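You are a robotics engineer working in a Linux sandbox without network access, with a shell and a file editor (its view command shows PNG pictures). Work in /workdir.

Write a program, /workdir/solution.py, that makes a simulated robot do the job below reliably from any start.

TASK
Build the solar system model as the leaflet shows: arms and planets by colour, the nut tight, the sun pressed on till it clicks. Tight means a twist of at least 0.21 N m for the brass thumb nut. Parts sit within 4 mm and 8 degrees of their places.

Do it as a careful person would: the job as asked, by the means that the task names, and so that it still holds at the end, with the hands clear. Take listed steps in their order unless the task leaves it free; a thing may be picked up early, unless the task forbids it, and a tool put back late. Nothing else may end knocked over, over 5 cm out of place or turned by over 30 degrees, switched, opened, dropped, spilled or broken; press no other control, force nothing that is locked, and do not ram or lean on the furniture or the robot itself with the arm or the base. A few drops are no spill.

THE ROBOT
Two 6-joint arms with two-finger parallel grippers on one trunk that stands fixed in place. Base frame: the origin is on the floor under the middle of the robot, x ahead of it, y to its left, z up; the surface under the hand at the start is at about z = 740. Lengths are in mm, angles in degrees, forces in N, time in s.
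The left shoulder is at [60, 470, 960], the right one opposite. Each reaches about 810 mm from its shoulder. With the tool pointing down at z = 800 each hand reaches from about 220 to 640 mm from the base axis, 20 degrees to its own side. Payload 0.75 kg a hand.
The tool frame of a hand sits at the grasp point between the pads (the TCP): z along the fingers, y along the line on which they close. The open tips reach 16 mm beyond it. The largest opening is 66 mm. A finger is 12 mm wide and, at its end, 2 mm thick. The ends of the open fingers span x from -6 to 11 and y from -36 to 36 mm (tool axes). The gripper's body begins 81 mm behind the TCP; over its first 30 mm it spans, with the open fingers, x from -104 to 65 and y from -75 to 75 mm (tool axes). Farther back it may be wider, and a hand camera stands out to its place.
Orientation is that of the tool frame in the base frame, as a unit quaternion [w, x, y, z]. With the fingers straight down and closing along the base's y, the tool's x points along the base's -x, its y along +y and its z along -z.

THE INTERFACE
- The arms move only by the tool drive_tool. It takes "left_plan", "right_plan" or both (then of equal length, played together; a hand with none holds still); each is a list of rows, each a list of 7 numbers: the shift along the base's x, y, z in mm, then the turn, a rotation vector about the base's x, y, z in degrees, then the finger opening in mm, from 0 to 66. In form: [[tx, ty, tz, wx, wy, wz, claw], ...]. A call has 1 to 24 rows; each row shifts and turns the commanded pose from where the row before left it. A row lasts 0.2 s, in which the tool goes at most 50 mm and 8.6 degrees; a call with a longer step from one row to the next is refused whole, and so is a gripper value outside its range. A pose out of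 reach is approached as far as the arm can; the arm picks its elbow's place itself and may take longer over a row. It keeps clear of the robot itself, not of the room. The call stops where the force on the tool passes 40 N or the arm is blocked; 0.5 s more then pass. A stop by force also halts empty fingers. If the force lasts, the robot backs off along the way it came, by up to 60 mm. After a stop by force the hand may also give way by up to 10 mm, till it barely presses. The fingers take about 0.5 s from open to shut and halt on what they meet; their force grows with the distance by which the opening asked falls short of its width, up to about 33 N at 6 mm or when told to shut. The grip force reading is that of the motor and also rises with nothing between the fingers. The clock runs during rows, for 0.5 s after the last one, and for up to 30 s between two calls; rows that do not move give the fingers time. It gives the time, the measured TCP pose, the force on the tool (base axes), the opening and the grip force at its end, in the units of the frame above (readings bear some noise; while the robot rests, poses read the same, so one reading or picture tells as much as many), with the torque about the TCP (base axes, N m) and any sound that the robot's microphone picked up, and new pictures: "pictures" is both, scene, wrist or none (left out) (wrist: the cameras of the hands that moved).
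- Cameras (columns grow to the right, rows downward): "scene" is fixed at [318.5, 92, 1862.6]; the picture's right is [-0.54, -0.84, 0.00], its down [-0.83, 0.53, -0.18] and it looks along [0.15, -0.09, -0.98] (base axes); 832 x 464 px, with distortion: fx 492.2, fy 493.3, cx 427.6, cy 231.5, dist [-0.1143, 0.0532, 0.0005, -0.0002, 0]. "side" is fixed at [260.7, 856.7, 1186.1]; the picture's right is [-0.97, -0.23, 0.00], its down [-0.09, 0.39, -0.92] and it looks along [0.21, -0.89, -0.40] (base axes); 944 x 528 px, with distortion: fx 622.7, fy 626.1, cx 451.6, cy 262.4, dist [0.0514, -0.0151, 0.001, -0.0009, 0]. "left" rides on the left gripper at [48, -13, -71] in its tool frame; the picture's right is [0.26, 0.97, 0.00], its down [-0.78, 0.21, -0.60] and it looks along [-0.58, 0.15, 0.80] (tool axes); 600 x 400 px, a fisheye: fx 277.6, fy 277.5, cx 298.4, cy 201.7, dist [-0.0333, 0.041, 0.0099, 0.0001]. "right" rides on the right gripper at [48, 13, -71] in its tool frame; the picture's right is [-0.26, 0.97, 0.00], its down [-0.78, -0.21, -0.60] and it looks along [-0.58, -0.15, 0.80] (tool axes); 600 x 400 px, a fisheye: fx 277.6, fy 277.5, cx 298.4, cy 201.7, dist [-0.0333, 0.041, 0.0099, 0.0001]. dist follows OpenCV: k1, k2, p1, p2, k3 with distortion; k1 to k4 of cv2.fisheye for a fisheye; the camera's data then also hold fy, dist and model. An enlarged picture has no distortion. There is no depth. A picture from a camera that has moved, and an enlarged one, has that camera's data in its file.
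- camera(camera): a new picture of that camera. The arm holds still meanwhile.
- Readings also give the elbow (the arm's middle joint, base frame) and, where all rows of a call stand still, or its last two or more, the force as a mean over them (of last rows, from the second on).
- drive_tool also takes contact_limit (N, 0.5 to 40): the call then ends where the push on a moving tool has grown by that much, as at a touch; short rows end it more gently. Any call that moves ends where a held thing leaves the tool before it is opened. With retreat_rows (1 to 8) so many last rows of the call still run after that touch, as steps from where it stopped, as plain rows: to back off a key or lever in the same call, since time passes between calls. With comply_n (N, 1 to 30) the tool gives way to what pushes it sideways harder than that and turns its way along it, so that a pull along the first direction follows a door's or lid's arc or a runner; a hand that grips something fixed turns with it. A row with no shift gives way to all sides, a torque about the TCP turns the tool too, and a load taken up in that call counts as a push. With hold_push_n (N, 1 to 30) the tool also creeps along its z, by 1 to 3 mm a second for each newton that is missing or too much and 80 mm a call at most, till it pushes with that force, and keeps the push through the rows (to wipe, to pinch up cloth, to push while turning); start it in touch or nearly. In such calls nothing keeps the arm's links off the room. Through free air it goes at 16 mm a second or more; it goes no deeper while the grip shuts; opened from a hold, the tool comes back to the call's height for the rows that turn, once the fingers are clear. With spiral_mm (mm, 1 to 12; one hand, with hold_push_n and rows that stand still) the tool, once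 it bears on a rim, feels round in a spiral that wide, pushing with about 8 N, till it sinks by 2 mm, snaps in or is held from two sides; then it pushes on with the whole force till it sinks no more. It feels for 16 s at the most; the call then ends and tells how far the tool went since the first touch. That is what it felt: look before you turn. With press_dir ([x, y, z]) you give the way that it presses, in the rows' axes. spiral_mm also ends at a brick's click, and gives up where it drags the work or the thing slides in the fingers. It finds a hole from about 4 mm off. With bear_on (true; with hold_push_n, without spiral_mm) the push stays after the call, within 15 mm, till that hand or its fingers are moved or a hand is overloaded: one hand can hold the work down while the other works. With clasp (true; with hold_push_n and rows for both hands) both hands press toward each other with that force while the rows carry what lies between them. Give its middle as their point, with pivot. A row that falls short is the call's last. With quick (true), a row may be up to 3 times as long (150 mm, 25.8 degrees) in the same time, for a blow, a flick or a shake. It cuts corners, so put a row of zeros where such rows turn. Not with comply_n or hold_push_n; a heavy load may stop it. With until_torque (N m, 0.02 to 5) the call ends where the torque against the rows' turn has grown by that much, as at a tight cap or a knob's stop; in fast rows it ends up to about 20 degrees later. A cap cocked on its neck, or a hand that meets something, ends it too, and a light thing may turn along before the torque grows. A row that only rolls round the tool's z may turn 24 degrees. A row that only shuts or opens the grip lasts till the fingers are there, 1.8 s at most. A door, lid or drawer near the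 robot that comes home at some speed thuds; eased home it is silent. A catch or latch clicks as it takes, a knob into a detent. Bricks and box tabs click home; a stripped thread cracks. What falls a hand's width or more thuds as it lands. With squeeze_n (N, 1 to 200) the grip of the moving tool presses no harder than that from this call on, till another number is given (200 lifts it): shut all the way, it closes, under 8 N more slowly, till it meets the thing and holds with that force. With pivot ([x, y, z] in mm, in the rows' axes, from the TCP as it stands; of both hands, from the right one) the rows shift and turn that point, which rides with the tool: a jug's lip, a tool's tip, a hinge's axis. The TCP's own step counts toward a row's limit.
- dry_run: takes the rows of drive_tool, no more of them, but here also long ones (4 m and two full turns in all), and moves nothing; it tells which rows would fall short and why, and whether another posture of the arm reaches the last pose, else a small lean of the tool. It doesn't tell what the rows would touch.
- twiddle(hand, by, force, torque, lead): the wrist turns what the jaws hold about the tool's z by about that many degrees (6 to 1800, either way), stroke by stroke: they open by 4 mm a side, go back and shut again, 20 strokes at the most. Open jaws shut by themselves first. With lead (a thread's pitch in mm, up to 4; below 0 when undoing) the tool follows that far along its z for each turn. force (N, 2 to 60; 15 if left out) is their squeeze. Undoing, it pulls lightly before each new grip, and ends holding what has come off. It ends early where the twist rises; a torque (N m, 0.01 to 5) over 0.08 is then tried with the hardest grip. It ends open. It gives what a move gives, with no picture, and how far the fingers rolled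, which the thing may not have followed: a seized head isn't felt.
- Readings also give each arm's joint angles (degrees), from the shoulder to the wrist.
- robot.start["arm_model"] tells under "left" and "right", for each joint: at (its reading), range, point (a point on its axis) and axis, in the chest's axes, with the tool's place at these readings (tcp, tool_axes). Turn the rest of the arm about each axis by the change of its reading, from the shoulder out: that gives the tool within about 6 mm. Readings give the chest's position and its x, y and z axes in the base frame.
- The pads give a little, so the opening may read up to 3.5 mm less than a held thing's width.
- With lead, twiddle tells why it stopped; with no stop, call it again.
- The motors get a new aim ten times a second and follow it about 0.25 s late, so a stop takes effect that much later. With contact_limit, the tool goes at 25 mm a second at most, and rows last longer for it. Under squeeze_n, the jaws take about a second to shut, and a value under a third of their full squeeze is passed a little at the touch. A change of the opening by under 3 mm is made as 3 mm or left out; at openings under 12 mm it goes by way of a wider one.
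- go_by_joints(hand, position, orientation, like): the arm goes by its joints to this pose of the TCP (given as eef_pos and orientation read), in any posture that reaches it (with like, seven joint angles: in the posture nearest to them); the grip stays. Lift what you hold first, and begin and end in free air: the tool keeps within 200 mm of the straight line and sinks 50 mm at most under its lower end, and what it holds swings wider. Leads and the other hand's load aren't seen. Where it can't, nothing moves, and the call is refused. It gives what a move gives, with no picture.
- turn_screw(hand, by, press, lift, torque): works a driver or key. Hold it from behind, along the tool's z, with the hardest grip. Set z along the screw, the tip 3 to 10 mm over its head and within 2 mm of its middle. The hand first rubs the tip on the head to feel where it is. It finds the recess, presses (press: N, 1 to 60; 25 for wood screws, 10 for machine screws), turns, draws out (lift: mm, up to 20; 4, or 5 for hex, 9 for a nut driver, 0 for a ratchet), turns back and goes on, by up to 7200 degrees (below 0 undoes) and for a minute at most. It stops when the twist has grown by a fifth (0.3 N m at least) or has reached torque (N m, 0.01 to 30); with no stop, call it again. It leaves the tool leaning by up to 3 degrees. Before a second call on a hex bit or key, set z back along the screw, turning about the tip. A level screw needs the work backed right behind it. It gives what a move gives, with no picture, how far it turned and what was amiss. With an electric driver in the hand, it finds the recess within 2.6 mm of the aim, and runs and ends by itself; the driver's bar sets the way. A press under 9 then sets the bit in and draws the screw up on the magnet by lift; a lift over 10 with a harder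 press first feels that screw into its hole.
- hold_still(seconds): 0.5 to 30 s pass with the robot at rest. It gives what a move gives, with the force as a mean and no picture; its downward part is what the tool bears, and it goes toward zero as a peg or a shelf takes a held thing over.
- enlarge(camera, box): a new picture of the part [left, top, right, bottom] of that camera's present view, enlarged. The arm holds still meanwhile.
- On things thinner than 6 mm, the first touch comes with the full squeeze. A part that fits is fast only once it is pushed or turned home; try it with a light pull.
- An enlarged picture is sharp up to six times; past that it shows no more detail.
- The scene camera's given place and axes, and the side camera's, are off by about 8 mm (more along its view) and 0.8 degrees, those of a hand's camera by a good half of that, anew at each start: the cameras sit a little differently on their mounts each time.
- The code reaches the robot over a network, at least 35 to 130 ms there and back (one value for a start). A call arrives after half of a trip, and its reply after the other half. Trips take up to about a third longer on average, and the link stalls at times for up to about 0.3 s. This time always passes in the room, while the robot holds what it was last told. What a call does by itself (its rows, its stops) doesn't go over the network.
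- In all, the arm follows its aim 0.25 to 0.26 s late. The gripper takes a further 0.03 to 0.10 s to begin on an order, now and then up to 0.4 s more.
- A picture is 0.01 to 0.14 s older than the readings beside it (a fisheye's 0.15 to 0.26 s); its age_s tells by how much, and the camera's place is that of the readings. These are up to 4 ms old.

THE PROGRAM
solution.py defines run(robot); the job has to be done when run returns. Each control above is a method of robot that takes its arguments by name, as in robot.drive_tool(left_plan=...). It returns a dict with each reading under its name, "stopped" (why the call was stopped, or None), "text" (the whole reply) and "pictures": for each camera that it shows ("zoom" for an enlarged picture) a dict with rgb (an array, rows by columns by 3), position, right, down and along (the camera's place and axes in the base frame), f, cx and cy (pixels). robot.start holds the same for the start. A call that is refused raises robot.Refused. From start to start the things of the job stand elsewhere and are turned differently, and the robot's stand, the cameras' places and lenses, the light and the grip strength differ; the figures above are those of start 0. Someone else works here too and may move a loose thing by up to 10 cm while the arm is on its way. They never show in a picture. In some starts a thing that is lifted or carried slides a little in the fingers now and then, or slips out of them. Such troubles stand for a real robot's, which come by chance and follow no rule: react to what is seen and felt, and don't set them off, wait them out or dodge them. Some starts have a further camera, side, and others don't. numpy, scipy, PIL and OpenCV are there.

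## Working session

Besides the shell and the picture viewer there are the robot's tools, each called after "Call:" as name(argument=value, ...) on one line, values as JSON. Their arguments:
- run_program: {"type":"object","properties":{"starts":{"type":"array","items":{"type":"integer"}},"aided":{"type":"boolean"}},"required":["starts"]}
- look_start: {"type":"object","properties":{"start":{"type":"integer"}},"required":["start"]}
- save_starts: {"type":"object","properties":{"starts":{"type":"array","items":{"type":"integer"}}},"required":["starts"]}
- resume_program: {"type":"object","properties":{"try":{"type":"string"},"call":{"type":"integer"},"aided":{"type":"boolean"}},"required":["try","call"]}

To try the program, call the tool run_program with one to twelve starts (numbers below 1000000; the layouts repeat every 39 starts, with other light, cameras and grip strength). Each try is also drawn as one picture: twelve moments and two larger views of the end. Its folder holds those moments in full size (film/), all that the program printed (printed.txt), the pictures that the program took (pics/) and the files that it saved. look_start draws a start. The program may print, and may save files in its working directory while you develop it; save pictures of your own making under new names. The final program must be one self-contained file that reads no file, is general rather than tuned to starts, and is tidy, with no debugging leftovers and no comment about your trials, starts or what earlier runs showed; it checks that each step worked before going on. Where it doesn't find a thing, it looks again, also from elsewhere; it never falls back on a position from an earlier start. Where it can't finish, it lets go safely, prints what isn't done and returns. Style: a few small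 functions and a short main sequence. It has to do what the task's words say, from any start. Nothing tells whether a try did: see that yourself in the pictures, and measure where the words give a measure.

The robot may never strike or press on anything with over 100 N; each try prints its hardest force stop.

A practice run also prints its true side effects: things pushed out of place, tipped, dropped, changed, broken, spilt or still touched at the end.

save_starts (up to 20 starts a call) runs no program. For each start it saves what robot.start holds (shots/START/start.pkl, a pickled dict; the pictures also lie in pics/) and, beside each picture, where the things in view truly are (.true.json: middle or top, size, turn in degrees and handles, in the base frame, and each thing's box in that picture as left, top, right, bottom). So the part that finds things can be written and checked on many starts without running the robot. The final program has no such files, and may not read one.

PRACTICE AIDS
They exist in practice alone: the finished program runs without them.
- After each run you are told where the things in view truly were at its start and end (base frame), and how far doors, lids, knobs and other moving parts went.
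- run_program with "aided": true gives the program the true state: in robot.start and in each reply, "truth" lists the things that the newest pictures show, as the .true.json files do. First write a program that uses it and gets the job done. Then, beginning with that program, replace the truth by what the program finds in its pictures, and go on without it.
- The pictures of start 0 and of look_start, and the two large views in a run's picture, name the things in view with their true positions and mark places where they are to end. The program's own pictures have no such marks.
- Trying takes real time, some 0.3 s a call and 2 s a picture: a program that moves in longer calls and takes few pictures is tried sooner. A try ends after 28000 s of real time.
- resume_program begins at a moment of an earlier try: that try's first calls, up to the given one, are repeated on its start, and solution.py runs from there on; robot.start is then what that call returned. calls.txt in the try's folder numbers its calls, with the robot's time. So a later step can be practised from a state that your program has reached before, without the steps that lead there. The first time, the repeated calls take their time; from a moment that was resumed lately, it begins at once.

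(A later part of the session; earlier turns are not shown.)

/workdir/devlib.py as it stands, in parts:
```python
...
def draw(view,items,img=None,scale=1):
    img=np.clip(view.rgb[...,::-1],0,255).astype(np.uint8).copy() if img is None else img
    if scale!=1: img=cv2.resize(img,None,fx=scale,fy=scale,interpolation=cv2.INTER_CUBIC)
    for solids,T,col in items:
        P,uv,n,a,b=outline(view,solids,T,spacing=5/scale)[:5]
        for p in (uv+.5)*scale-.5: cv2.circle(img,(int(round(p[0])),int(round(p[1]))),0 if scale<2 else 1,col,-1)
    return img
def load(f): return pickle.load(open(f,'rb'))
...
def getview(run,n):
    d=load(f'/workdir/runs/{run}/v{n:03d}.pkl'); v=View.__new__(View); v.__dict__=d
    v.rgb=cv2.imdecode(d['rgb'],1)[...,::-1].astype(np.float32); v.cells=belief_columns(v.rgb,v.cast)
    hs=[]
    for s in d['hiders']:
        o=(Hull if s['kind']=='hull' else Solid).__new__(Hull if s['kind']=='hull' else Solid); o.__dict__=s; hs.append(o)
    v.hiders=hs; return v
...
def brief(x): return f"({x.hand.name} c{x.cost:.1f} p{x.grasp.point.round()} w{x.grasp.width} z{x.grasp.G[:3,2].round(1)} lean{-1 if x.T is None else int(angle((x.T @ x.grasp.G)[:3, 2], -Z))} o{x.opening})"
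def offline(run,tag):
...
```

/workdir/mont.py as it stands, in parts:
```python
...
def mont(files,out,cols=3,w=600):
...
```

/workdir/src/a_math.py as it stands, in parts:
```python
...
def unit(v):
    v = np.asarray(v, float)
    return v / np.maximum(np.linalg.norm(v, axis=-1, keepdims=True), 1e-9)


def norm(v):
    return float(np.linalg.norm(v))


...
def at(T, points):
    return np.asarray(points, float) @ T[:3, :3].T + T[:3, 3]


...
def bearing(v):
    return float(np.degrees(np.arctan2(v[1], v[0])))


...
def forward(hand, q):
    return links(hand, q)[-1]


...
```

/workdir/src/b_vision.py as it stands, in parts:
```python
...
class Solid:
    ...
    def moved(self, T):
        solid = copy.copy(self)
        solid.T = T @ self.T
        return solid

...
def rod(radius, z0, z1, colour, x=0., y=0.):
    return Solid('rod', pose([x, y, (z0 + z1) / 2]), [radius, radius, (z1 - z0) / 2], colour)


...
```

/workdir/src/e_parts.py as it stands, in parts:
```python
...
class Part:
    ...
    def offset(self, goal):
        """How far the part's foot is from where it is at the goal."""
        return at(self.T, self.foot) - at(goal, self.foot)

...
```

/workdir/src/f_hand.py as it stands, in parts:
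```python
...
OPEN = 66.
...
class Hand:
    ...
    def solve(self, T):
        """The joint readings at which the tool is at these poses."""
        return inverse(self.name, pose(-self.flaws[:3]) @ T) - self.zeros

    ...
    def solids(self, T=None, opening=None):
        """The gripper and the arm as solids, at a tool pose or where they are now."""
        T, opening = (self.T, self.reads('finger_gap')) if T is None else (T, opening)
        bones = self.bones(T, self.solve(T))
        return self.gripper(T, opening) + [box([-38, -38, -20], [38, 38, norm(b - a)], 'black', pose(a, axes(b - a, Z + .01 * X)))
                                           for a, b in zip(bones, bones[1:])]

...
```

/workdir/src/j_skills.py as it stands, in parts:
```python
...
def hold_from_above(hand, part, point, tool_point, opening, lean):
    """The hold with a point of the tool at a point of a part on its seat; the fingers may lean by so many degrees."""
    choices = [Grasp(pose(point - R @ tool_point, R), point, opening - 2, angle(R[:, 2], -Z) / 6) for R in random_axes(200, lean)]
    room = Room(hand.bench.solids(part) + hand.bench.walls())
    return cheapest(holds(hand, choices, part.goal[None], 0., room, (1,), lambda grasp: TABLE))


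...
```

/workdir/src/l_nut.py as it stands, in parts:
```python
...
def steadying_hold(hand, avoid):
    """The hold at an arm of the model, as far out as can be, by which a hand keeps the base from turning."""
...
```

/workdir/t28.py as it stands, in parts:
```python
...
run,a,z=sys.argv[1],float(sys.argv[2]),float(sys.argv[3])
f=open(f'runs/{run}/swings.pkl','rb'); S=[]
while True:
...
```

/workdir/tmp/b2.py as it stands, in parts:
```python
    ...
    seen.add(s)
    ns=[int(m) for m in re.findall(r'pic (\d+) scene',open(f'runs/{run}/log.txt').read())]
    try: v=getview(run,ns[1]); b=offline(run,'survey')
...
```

View /workdir/tmp/m.png

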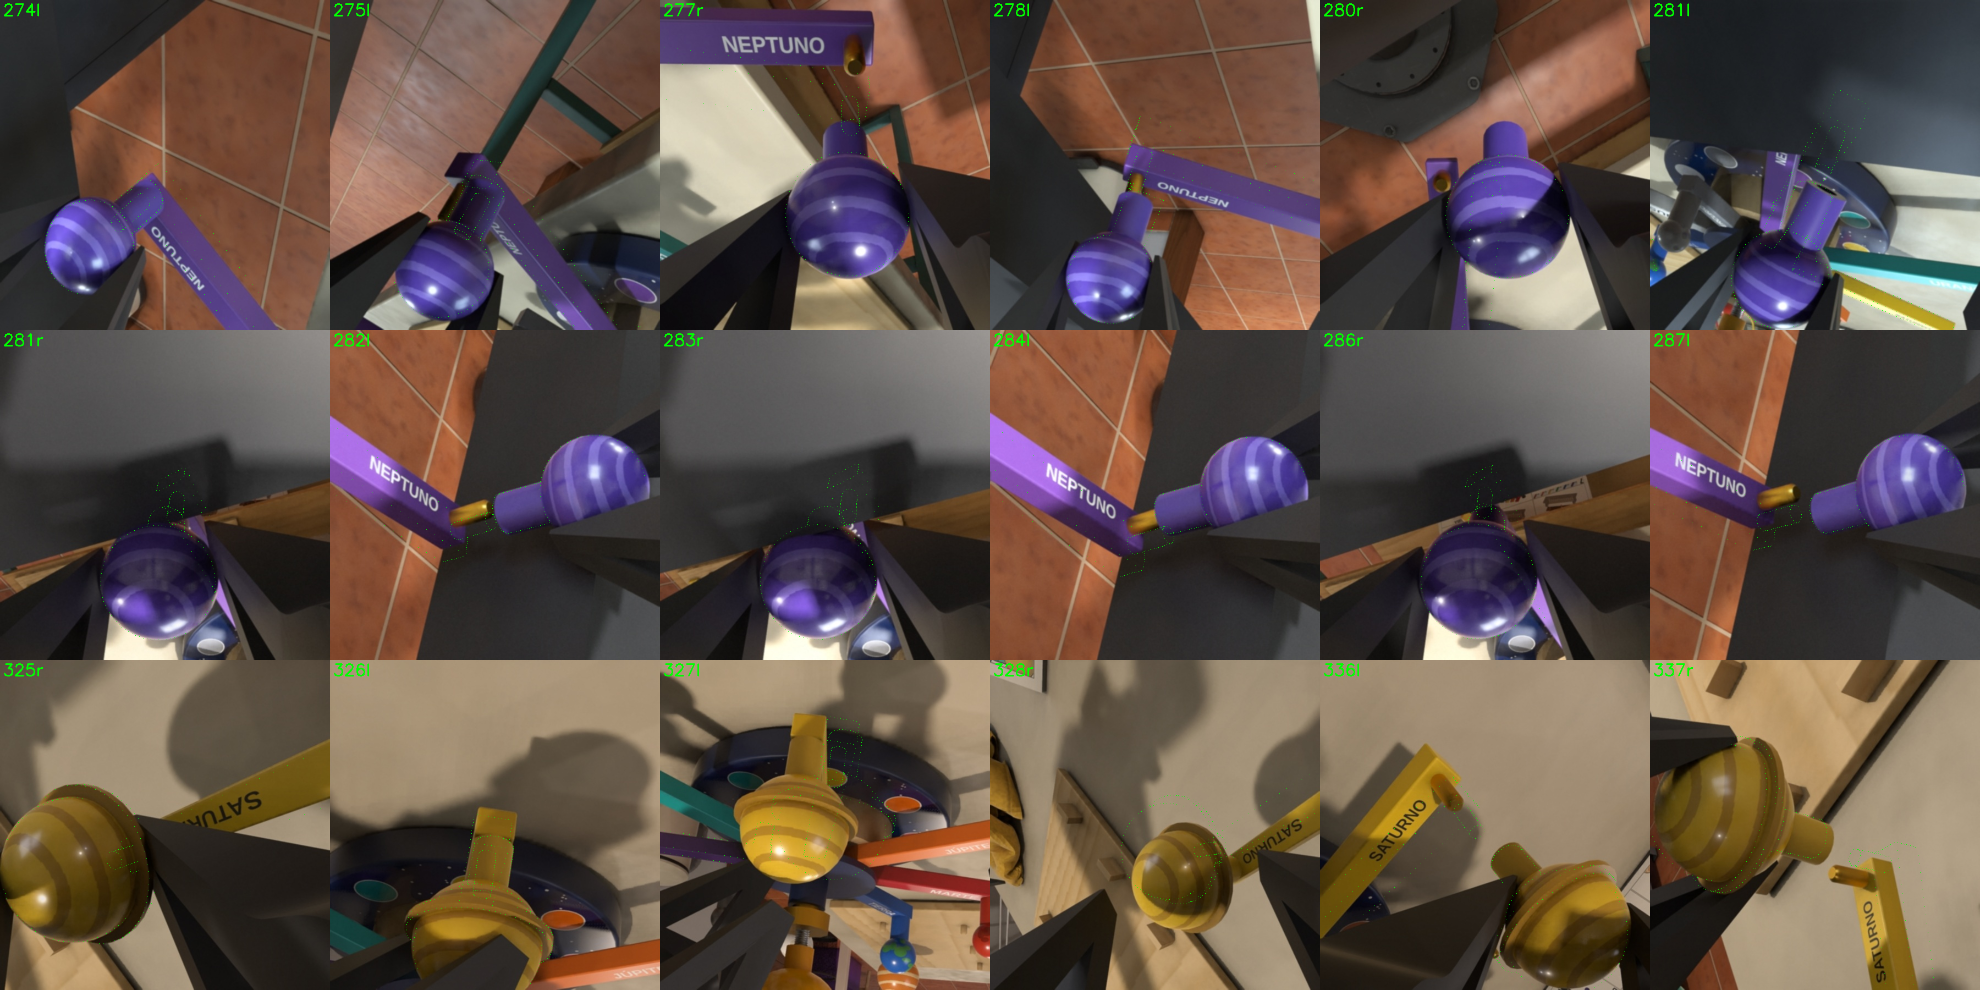

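```bash
cd /workdir && grep -h "nut holds" runs/040_*/log.txt | cut -c1-190 | sed -E 's/^\[[0-9]+ c([0-9]+) t([0-9]+)\]//; s/ +/ /g'; cat > tmp/n1.py <<'E'
from devlib import *
for s in (36,55,59):
    b=offline(f'040_start{s}','nut'); nut=b.parts['nut']; print(s,b.base.T[:3,3],bearing(b.base.T[:3,0]),b.edge,[h.flaws[:3] for h in b.hands])
    for hand in b.hands:
        hold = hold_from_above(hand, nut, (9 + nut.offset(nut.goal)[2]) * Z, 3 * Z, 46, 0)
        print(' ',hand.name,'nut',hold.cost)
        if hold.T is None: continue
        T = hold.T @ hold.grasp.G; print('   q',hand.solve(T))
        for nm,avoid in (('none',[]),('arm',hand.solids(T, OPEN)[-2:]),('all',hand.solids(T, OPEN)[-2:] + [rod(125, -190, -55, 'black').moved(T), rod(65, -55, 16, 'black').moved(T)])):
            x=steadying_hold(hand.other,avoid); print('    ',nm,x.cost,x.T is not None and (brief(x),at(x.T,x.grasp.point)))
E
./py tmp/n1.py; grep -A32 -m1 "torque grew" runs/040_start9/log.txt | cut -c1-110 | sed -E 's/^\[[0-9]+ c([0-9]+) t([0-9]+)\]/\2/; s/ +/ /g' | head -5; grep -E " (twist|stroke|grip) " runs/040_start9/log.txt | awk '{printf "%s %s %s; ", $4,$5,($4=="stroke"?$6:"")}' | sed 's/grip \[[^;]*; //g; s/twist //g' | cut -c1-1500
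```

```text
 nut holds (right c0.5 p[ 0. 0. 16.] w44 z[ 0. 0. -1.] lean0 o46) (left c3.3 p[141. 0. 5.] w12 z[-0.3 0. -0.9] lean20 o26)
 nut holds (right c0.5 p[ 0. 0. 16.] w44 z[ 0. 0. -1.] lean0 o46) (left c5.5 p[92. 0. 5.] w12 z[-0.9 0. -0.5] lean60 o26)
 nut holds (right c0.5 p[ 0. 0. 16.] w44 z[ 0. 0. -1.] lean0 o46) (left c3.6 p[138. 0. 5.] w12 z[-0.5 0. -0.9] lean31 o26)
 nut holds (right c0.6 p[ 0. 0. 17.] w44 z[ 0. 0. -1.] lean0 o46) (left c3.5 p[118. 0. 5.] w12 z[-0.6 0. -0.8] lean34 o26)
 nut holds (right c0.5 p[ 0. 0. 18.] w44 z[ 0. 0. -1.] lean0 o46) (left c4.8 p[96. 0. 5.] w12 z[-0.7 0. -0.7] lean48 o26)
 nut holds (right c0.5 p[ 0. 0. 16.] w44 z[ 0. 0. -1.] lean0 o46) (left c5.2 p[83. 0. 5.] w12 z[-0.8 0. -0.7] lean49 o26)
 nut holds (right c0.4 p[ 0. 0. 16.] w44 z[ 0. 0. -1.] lean0 o46) (left c3.5 p[126. 0. 5.] w12 z[-0.5 0. -0.9] lean27 o26)
 nut holds (right c0.4 p[ 0. 0. 16.] w44 z[ 0. 0. -1.] lean0 o46) (left c3.5 p[126. 0. 5.] w12 z[-0.5 0. -0.9] lean27 o26)
36 [346.57 -35.75 740.  ] 79.35015083714752 256.0 [array([-16.75,  11.7 ,  -1.87]), array([-15.93,   6.44,  -0.36])]
  left nut inf
  right nut 0.4937002429423938
   q [54.62 42.19 70.12 -0.53 66.6  -0.77]
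     none 4.2210022593289125 ('(left c4.2 p[63.  0.  5.] w12 z[ 0.  0. -1.] lean0 o26)', array([254.55, -18.45, 785.  ]))
     arm 4.262833883989105 ('(left c4.3 p[64.  0.  5.] w12 z[-0.2  0.  -1. ] lean11 o26)', array([253.15, -18.18, 785.  ]))
     all inf False
55 [379.15 -34.79 740.  ] 63.101554479536546 277.0 [array([-14.85,   1.3 ,  -0.91]), array([-2.61,  0.14, -1.17])]
  left nut inf
  right nut 0.5660659943560388
   q [53.51 45.1  62.89 -1.31 71.91  1.17]
     none 4.1813419252538395 ('(left c4.2 p[64.  0.  5.] w12 z[ 0.  0. -1.] lean1 o26)', array([294.87,   7.96, 785.  ]))
     arm 4.258646347596042 ('(left c4.3 p[64.  0.  5.] w12 z[-0.3  0.  -0.9] lean19 o26)', array([294.06,   8.38, 785.  ]))
     all inf False
59 [385.82 -89.06 740.  ] -2.9696848466780157 278.0 [array([ -9.44, -16.83,  -0.78]), array([  5.47, -13.66,  -1.77])]
  left nut inf
  right nut 0.45332787800986357
   q [50.36 38.47 75.92  1.77 63.81  1.91]
     none 3.7095049556772577 ('(left c3.7 p[90.  0.  5.] w12 z[-0.1  0.  -1. ] lean8 o26)', array([265. , -82.8, 785. ]))
     arm 3.7095049556772577 ('(left c3.7 p[90.  0.  5.] w12 z[-0.1  0.  -1. ] lean8 o26)', array([265. , -82.8, 785. ]))
     all inf False
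2672 REPLY drive_tool stopped in row 19 (right hand): the torque grew by the amount asked; the c
2672 stroke -39.10 -0.10 [ 0.5 -5.9 18.8] 2.76 28.20
2681 grip [ 2.9 -4. 17. ] 2.17 28.50 31.80
2682 twist 0.03 -145.10 28.50 [0.2 0.1]
2684 twist 0.13 -143.30 28.20 [0.3 0. ]
stroke 128.50 0.07; stroke 130.30 0.13; stroke 131.10 0.01; stroke 130.10 0.04; stroke 131.20 0.06; stroke 130.70 0.08; stroke 130.10 0.09; stroke 131.40 0.12; stroke -39.10 -0.10; 0.03 ; 0.13 ; 0.11 ; 0.06 ; 0.07 ; 0.13 ; 0.07 ; 0.13 ; 0.12 ; stroke -129.90 -0.07; 0.08 ; 0.09 ; 0.03 ; 0.09 ; 0.14 ; 0.09 ; 0.13 ; 0.09 ; 0.05 ; stroke -127.30 -0.03; 0.10 ; 0.06 ; 0.04 ; 0.08 ; 0.08 ; 0.09 ; 0.09 ; 0.13 ; 0.12 ; stroke -128.40 -0.06; stroke -31.30 -0.17; 0.04 ; 0.09 ; 0.16 ; 0.05 ; 0.05 ; 0.05 ; 0.07 ; 0.05 ; 0.12 ; stroke -129.00 -0.03; 0.02 ; 0.05 ; 0.09 ; 0.07 ; 0.09 ; 0.10 ; 0.08 ; 0.07 ; 0.11 ; stroke -128.90 -0.08; stroke -116.00 -0.12; 0.22 ; 0.23 ; 0.20 ; 0.25 ; 0.25 ; 0.07 ; 0.06 ; 0.12 ; 0.17 ; stroke -128.60 -0.11; 0.21 ; 0.37 ; 0.33 ; 0.44 ; 0.27 ; 0.24 ; 0.26 ; 0.13 ; 0.09 ; stroke -127.70 -0.09; stroke -141.90 -0.13; 0.06 ; 0.09 ; 0.14 ; 0.29 ; 0.28 ; 0.25 ; 0.16 ; 0.15 ; 0.11 ; stroke -127.50 -0.12; 0.25 ; 0.44 ; 0.47 ; 0.40 ; 0.26 ; 0.34 ; 0.29 ; 0.21 ; 0.09 ; stroke -128.20 -0.13; 0.20 ; 0.34 ; 0.39 ; 0.29 ; 0.36 ; 0.20 ; 0.21 ; 0.12 ; 0.13 ; stroke -127.80 -0.09; 
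```

```bash
cd /workdir && for s in 40 42 9 51; do echo == $s; sed -n '/STATE jupiter$/,$p' runs/040_start$s/log.txt | grep -v " pic " | cut -c1-170 | sed -E 's/^\[[0-9]+ c([0-9]+) t([0-9]+)\]/\2/; s/ +/ /g' | grep -vE "stem|locate base" | head -$([ $s = 42 ] && echo 6 || echo 26); done
```

```text
== 40
3307 STATE jupiter
3318 locate ring 2 0.36 [ 515.2 -445.4 763.2] 0 0.23
3318 PLAN ring 700 2.39 (right c1.3 p[0. 0. 2.] w58 z[ 0. 0. -1.] lean0 o66.0) (right c1.4 p[0. 0. 2.] w58 z[ 0. 0. -1.] lean0 o66.0)
3341 last look 0.40 0.88 [-0. -0.1 0.1 0. -0. 0. ]
3344 close in [ 2.5 0.1 1.3 0. -0.4 -0.4]
3347 gap 56.60 58 [-0.6 0.1 -1.4 -0. 0.6 0.6]
3351 STATE ring_picked
3351 ONWARD -0.58 (right c1.4 p[0. 0. 2.] w58 z[ 0. 0. -1.] lean0 o66.0)
3379 support 0.15 [ 1. -1.3 -0.7 -0.1 -0.1 -1.2]
3379 TROUBLE the saturn is not where it was
3388 ONWARD -0.56 (right c1.4 p[0. 0. 2.] w58 z[ 0. 0. -1.] lean0 o66.0)
3417 support 0.15 [ 1.6 0.1 0.4 -0. -0.1 -2.5]
3417 TROUBLE the saturn is not where it was
3423 TROUBLE the left hand has no free way
3437 TROUBLE the left hand cannot get out of the way
3443 TROUBLE the left hand has no free way
3450 ONWARD -0.57 (right c1.4 p[0. 0. 2.] w58 z[ 0. 0. -1.] lean0 o66.0)
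3480 support 0.15 [ 1.4 -0.2 -0.6 -0. -0.1 -2. ]
3480 TROUBLE the saturn is not where it was
3491 TROUBLE the left hand has no free way
3501 ONWARD -0.56 (right c1.4 p[0. 0. 2.] w58 z[ 0. 0. -1.] lean0 o66.0)
3527 support 0.38 [-6.2 -4.3 0.2 -0. 0. 3.8]
3527 measure 0.32 [ 0.4 -0.9 1.1 -0.3 -0. -0. ] [ 6.8 2.2 26.4] 2
3532 hover 0.74 [-0.4 -0.3 0.8]
3534 entry [-1.3 -1.9 -8.9]
3536 pushed [-0.8 0.6 -3. ]
== 42
3089 STATE jupiter
3101 locate ring 2 0.33 [ 509.4 -377.7 763.8] 0 2.17
3105 locate ring 3 0.40 [ 509.4 -377.7 763.7] 0 0.11
3105 TROUBLE no hand can bring the ring to its place
3162 locate ring 2 0.27 [ 509.7 -377.5 764. ] 0 0.43
3167 locate ring 3 0.36 [ 509.7 -377.5 763.8] 0 0.24
== 9
3925 STATE jupiter
3938 locate ring 2 0.44 [ 476.7 -417.5 764.1] 0 0.48
3938 PLAN ring 1400 2.87 (right c1.4 p[0. 0. 2.] w58 z[-0. 0. -1.] lean1 o66.0) (right c1.8 p[0. 0. 2.] w58 z[-0. 0. -1.] lean1 o66.0)
3964 last look 0.41 0.70 [ 0. 0.3 -0.2 0.1 -0. -0. ]
3967 close in [-1.5 0.2 0.9 0. 0.2 -0.1]
3970 gap 55.80 58 [ 0.4 0.1 0. -0. -0.6 -0.2]
3973 STATE ring_picked
3973 ONWARD -0.18 (right c1.8 p[0. 0. 2.] w58 z[-0. 0. -1.] lean1 o66.0)
3999 support 0.23 [ 0.6 -6.3 -0.2 0.3 0.1 0.3]
3999 TROUBLE the saturn is not where it was
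4010 ONWARD -0.14 (right c1.9 p[0. 0. 2.] w58 z[-0. 0. -1.] lean1 o66.0)
4038 support 0.30 [ 0.1 -5. 0.1 -0.2 -0. -0.1]
4038 measure 0.23 [-0.3 1.1 -1.4 3.5 0.7 0.1] [ 1.3 2.9 27. ] 2
4044 hover 0.54 [-0. 0.5 1.5]
4045 entry [-0.1 -0.4 -9.2]
4047 pushed [-0.1 0.8 -3.5]
4047 support 0.37 [-1.5 -4.9 -0.3 -0.2 -0.3 -1.3]
4047 measure 0.45 [ 0.4 -0.4 1.6 -6. 0.6 0.1] [ 1.8 0.3 -1.4] 2
4053 support 0.21 [-2.5 -1.9 0.4 -0.1 -0.1 2.1]
4053 TROUBLE the saturn is not where it was
4090 base from above 0.52 (array([327.3, -63.4, 740. ]), 133.64763747422884)
4107 locate ring 2 0.33 [467.6 -76.1 822.9] 0 2.97
4111 locate ring 3 0.35 [467.7 -76.1 823.1] 0 0.18
4111 PLAN ring 700 4.40 (right c2.7 p[0. 0. 2.] w58 z[-0. -0. -1.] lean0 o66.0) (right c2.0 p[0. 0. 2.] w58 z[-0. -0. -1.] lean0 o66.0)
4126 last look 0.36 0.87 [-0.1 -0.1 -0.1 0.1 0.1 -0. ]
4129 close in [ 3.3 -0.6 2.2 0.3 0.1 -0.5]
== 51
2972 STATE jupiter
2984 locate ring 2 0.53 [ 514.9 -461.9 763.4] 0 0.43
2984 PLAN ring 700 1.97 (right c1.3 p[0. 0. 2.] w58 z[-0. -0. -1.] lean0 o66.0) (right c0.9 p[0. 0. 2.] w58 z[-0. -0. -1.] lean0 o66.0)
3012 last look 0.52 0.85 [ 0. -0.2 0.1 -0. -0. -0. ]
3017 close in [ 2.9 1.2 1.6 -0.1 -0. 0.3]
3019 gap 55.90 58 [-1.8 -0.6 -0.8 -0.7 1.2 -0.3]
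3023 STATE ring_picked
3023 ONWARD -1.06 (right c0.9 p[0. 0. 2.] w58 z[-0. -0. -1.] lean0 o66.0)
3051 support 0.40 [-2.5 -3. -0.6 -0.3 0.3 1.3]
3051 measure 0.35 [-0.6 0.9 0.5 -1. -0.6 -0. ] [ 0.1 2.3 26. ] 2
3054 hover 0.74 [ 0.6 -0.3 2.7]
3056 entry [-0.8 -0.5 -5.5]
3058 pushed [ 0.6 0.5 -2.6]
3058 support 0.54 [-2.8 -4.2 -2.5 -0.1 -0.2 2. ]
3058 measure 0.26 [-0.5 -1. 0.1 -0.3 1.5 0. ] [ 0.3 0.6 -0.7] 2
3064 support 0.54 [-3.1 -2.5 -1.2 -0.1 0. 1.6]
3064 CHECK ring 0.22 [ 0.4 -1.2 -0.5 -0.4 0.2 -0. ]
3064 STATE ring
3078 look over {'mars': np.float64(0.87), 'earth': np.float64(0.7), 'venus': np.float64(0.68), 'mercury': np.float64(0.75), 'neptune': np.float64(0.79), 'ur
3091 locate uranus 2 0.45 [238.2 -76.3 821.7] 24 1.32
3096 locate uranus 3 0.54 [236.8 -75.7 821.4] 0 1.49
3096 STATE uranus
3110 locate ring 2 0.32 [277.4 27.9 822.3] 0 4.63
3124 locate ring 3 0.31 [277.6 27.6 822.1] 0 0.40
3124 STATE ring
3131 look over {'mars': np.float64(0.87), 'earth': np.float64(0.7), 'venus': np.float64(0.68), 'mercury': np.float64(0.74), 'neptune': np.float64(0.79), 'ur
```

```bash
cd /workdir && cat > tmp/d1.py <<'E'
from devlib import *
for run in sorted(glob.glob('runs/040_*')):
    f=open(run+'/swings.pkl','rb')
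    while 1:
        try: n,q0,s0,st,q1,mm,rest,c,t=pickle.load(f)
        except EOFError: break
        if len(st)==11 and mm==15:
            A,B,C=forward(n,q0),forward(n,st[-1]),forward(n,q1); d=B[:3,3]-A[:3,3]
            print(run[-2:],n,int(t),'len',int(norm(d)),'cos y',round(abs(unit(d)@A[:3,1]),2),'cos x',round(unit(d)@A[:3,0],2),'left',int(norm(B[:3,3]-C[:3,3])))
ims=[]
import re
for run in ('040_start42','040_start51'):
    L=open(f'runs/{run}/log.txt').read(); L=L[L.index('STATE jupiter\n'):]
    for n in re.findall(r'pic (\d+)',L)[:3]: ims.append(draw(getview(run,int(n)),[]))
mont([cv2.resize(i,(300,300)) for i in ims],'tmp/m.png',6,300)
E
./py tmp/d1.py; grep -h "slipped" runs/040_*/log.txt | cut -c1-30 | tr '\n' ' '
```

```text
36 left 867 len 142 cos y 0.84 cos x -0.53 left 32
36 right 899 len 32 cos y 0.24 cos x 0.96 left 2
39 right 624 len 23 cos y 0.09 cos x 0.99 left 5
40 right 692 len 80 cos y 0.58 cos x 0.79 left 15
41 right 596 len 66 cos y 0.85 cos x 0.53 left 26
42 right 753 len 40 cos y 0.15 cos x 0.97 left 2
46 right 695 len 54 cos y 0.52 cos x 0.85 left 18
46 right 718 len 78 cos y 0.55 cos x 0.82 left 10
51 right 661 len 189 cos y 0.86 cos x 0.5 left 19
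51 right 684 len 26 cos y 1.0 cos x -0.04 left 25
51 right 1014 len 25 cos y 1.0 cos x -0.08 left 25
55 left 995 len 189 cos y 0.85 cos x 0.49 left 26
55 right 1032 len 34 cos y 0.43 cos x 0.89 left 11
59 right 909 len 86 cos y 0.64 cos x 0.77 left 20
t9 right 1007 len 37 cos y 0.94 cos x 0.33 left 15
[748 c239 t601] TROUBLE the ba [844 c272 t672] TROUBLE the ba [829 c258 t654] TROUBLE the ba [853 c273 t676] TROUBLE the ba [1129 c397 t889] TROUBLE the b [1224 c428 t984] TROUBLE the b 
```

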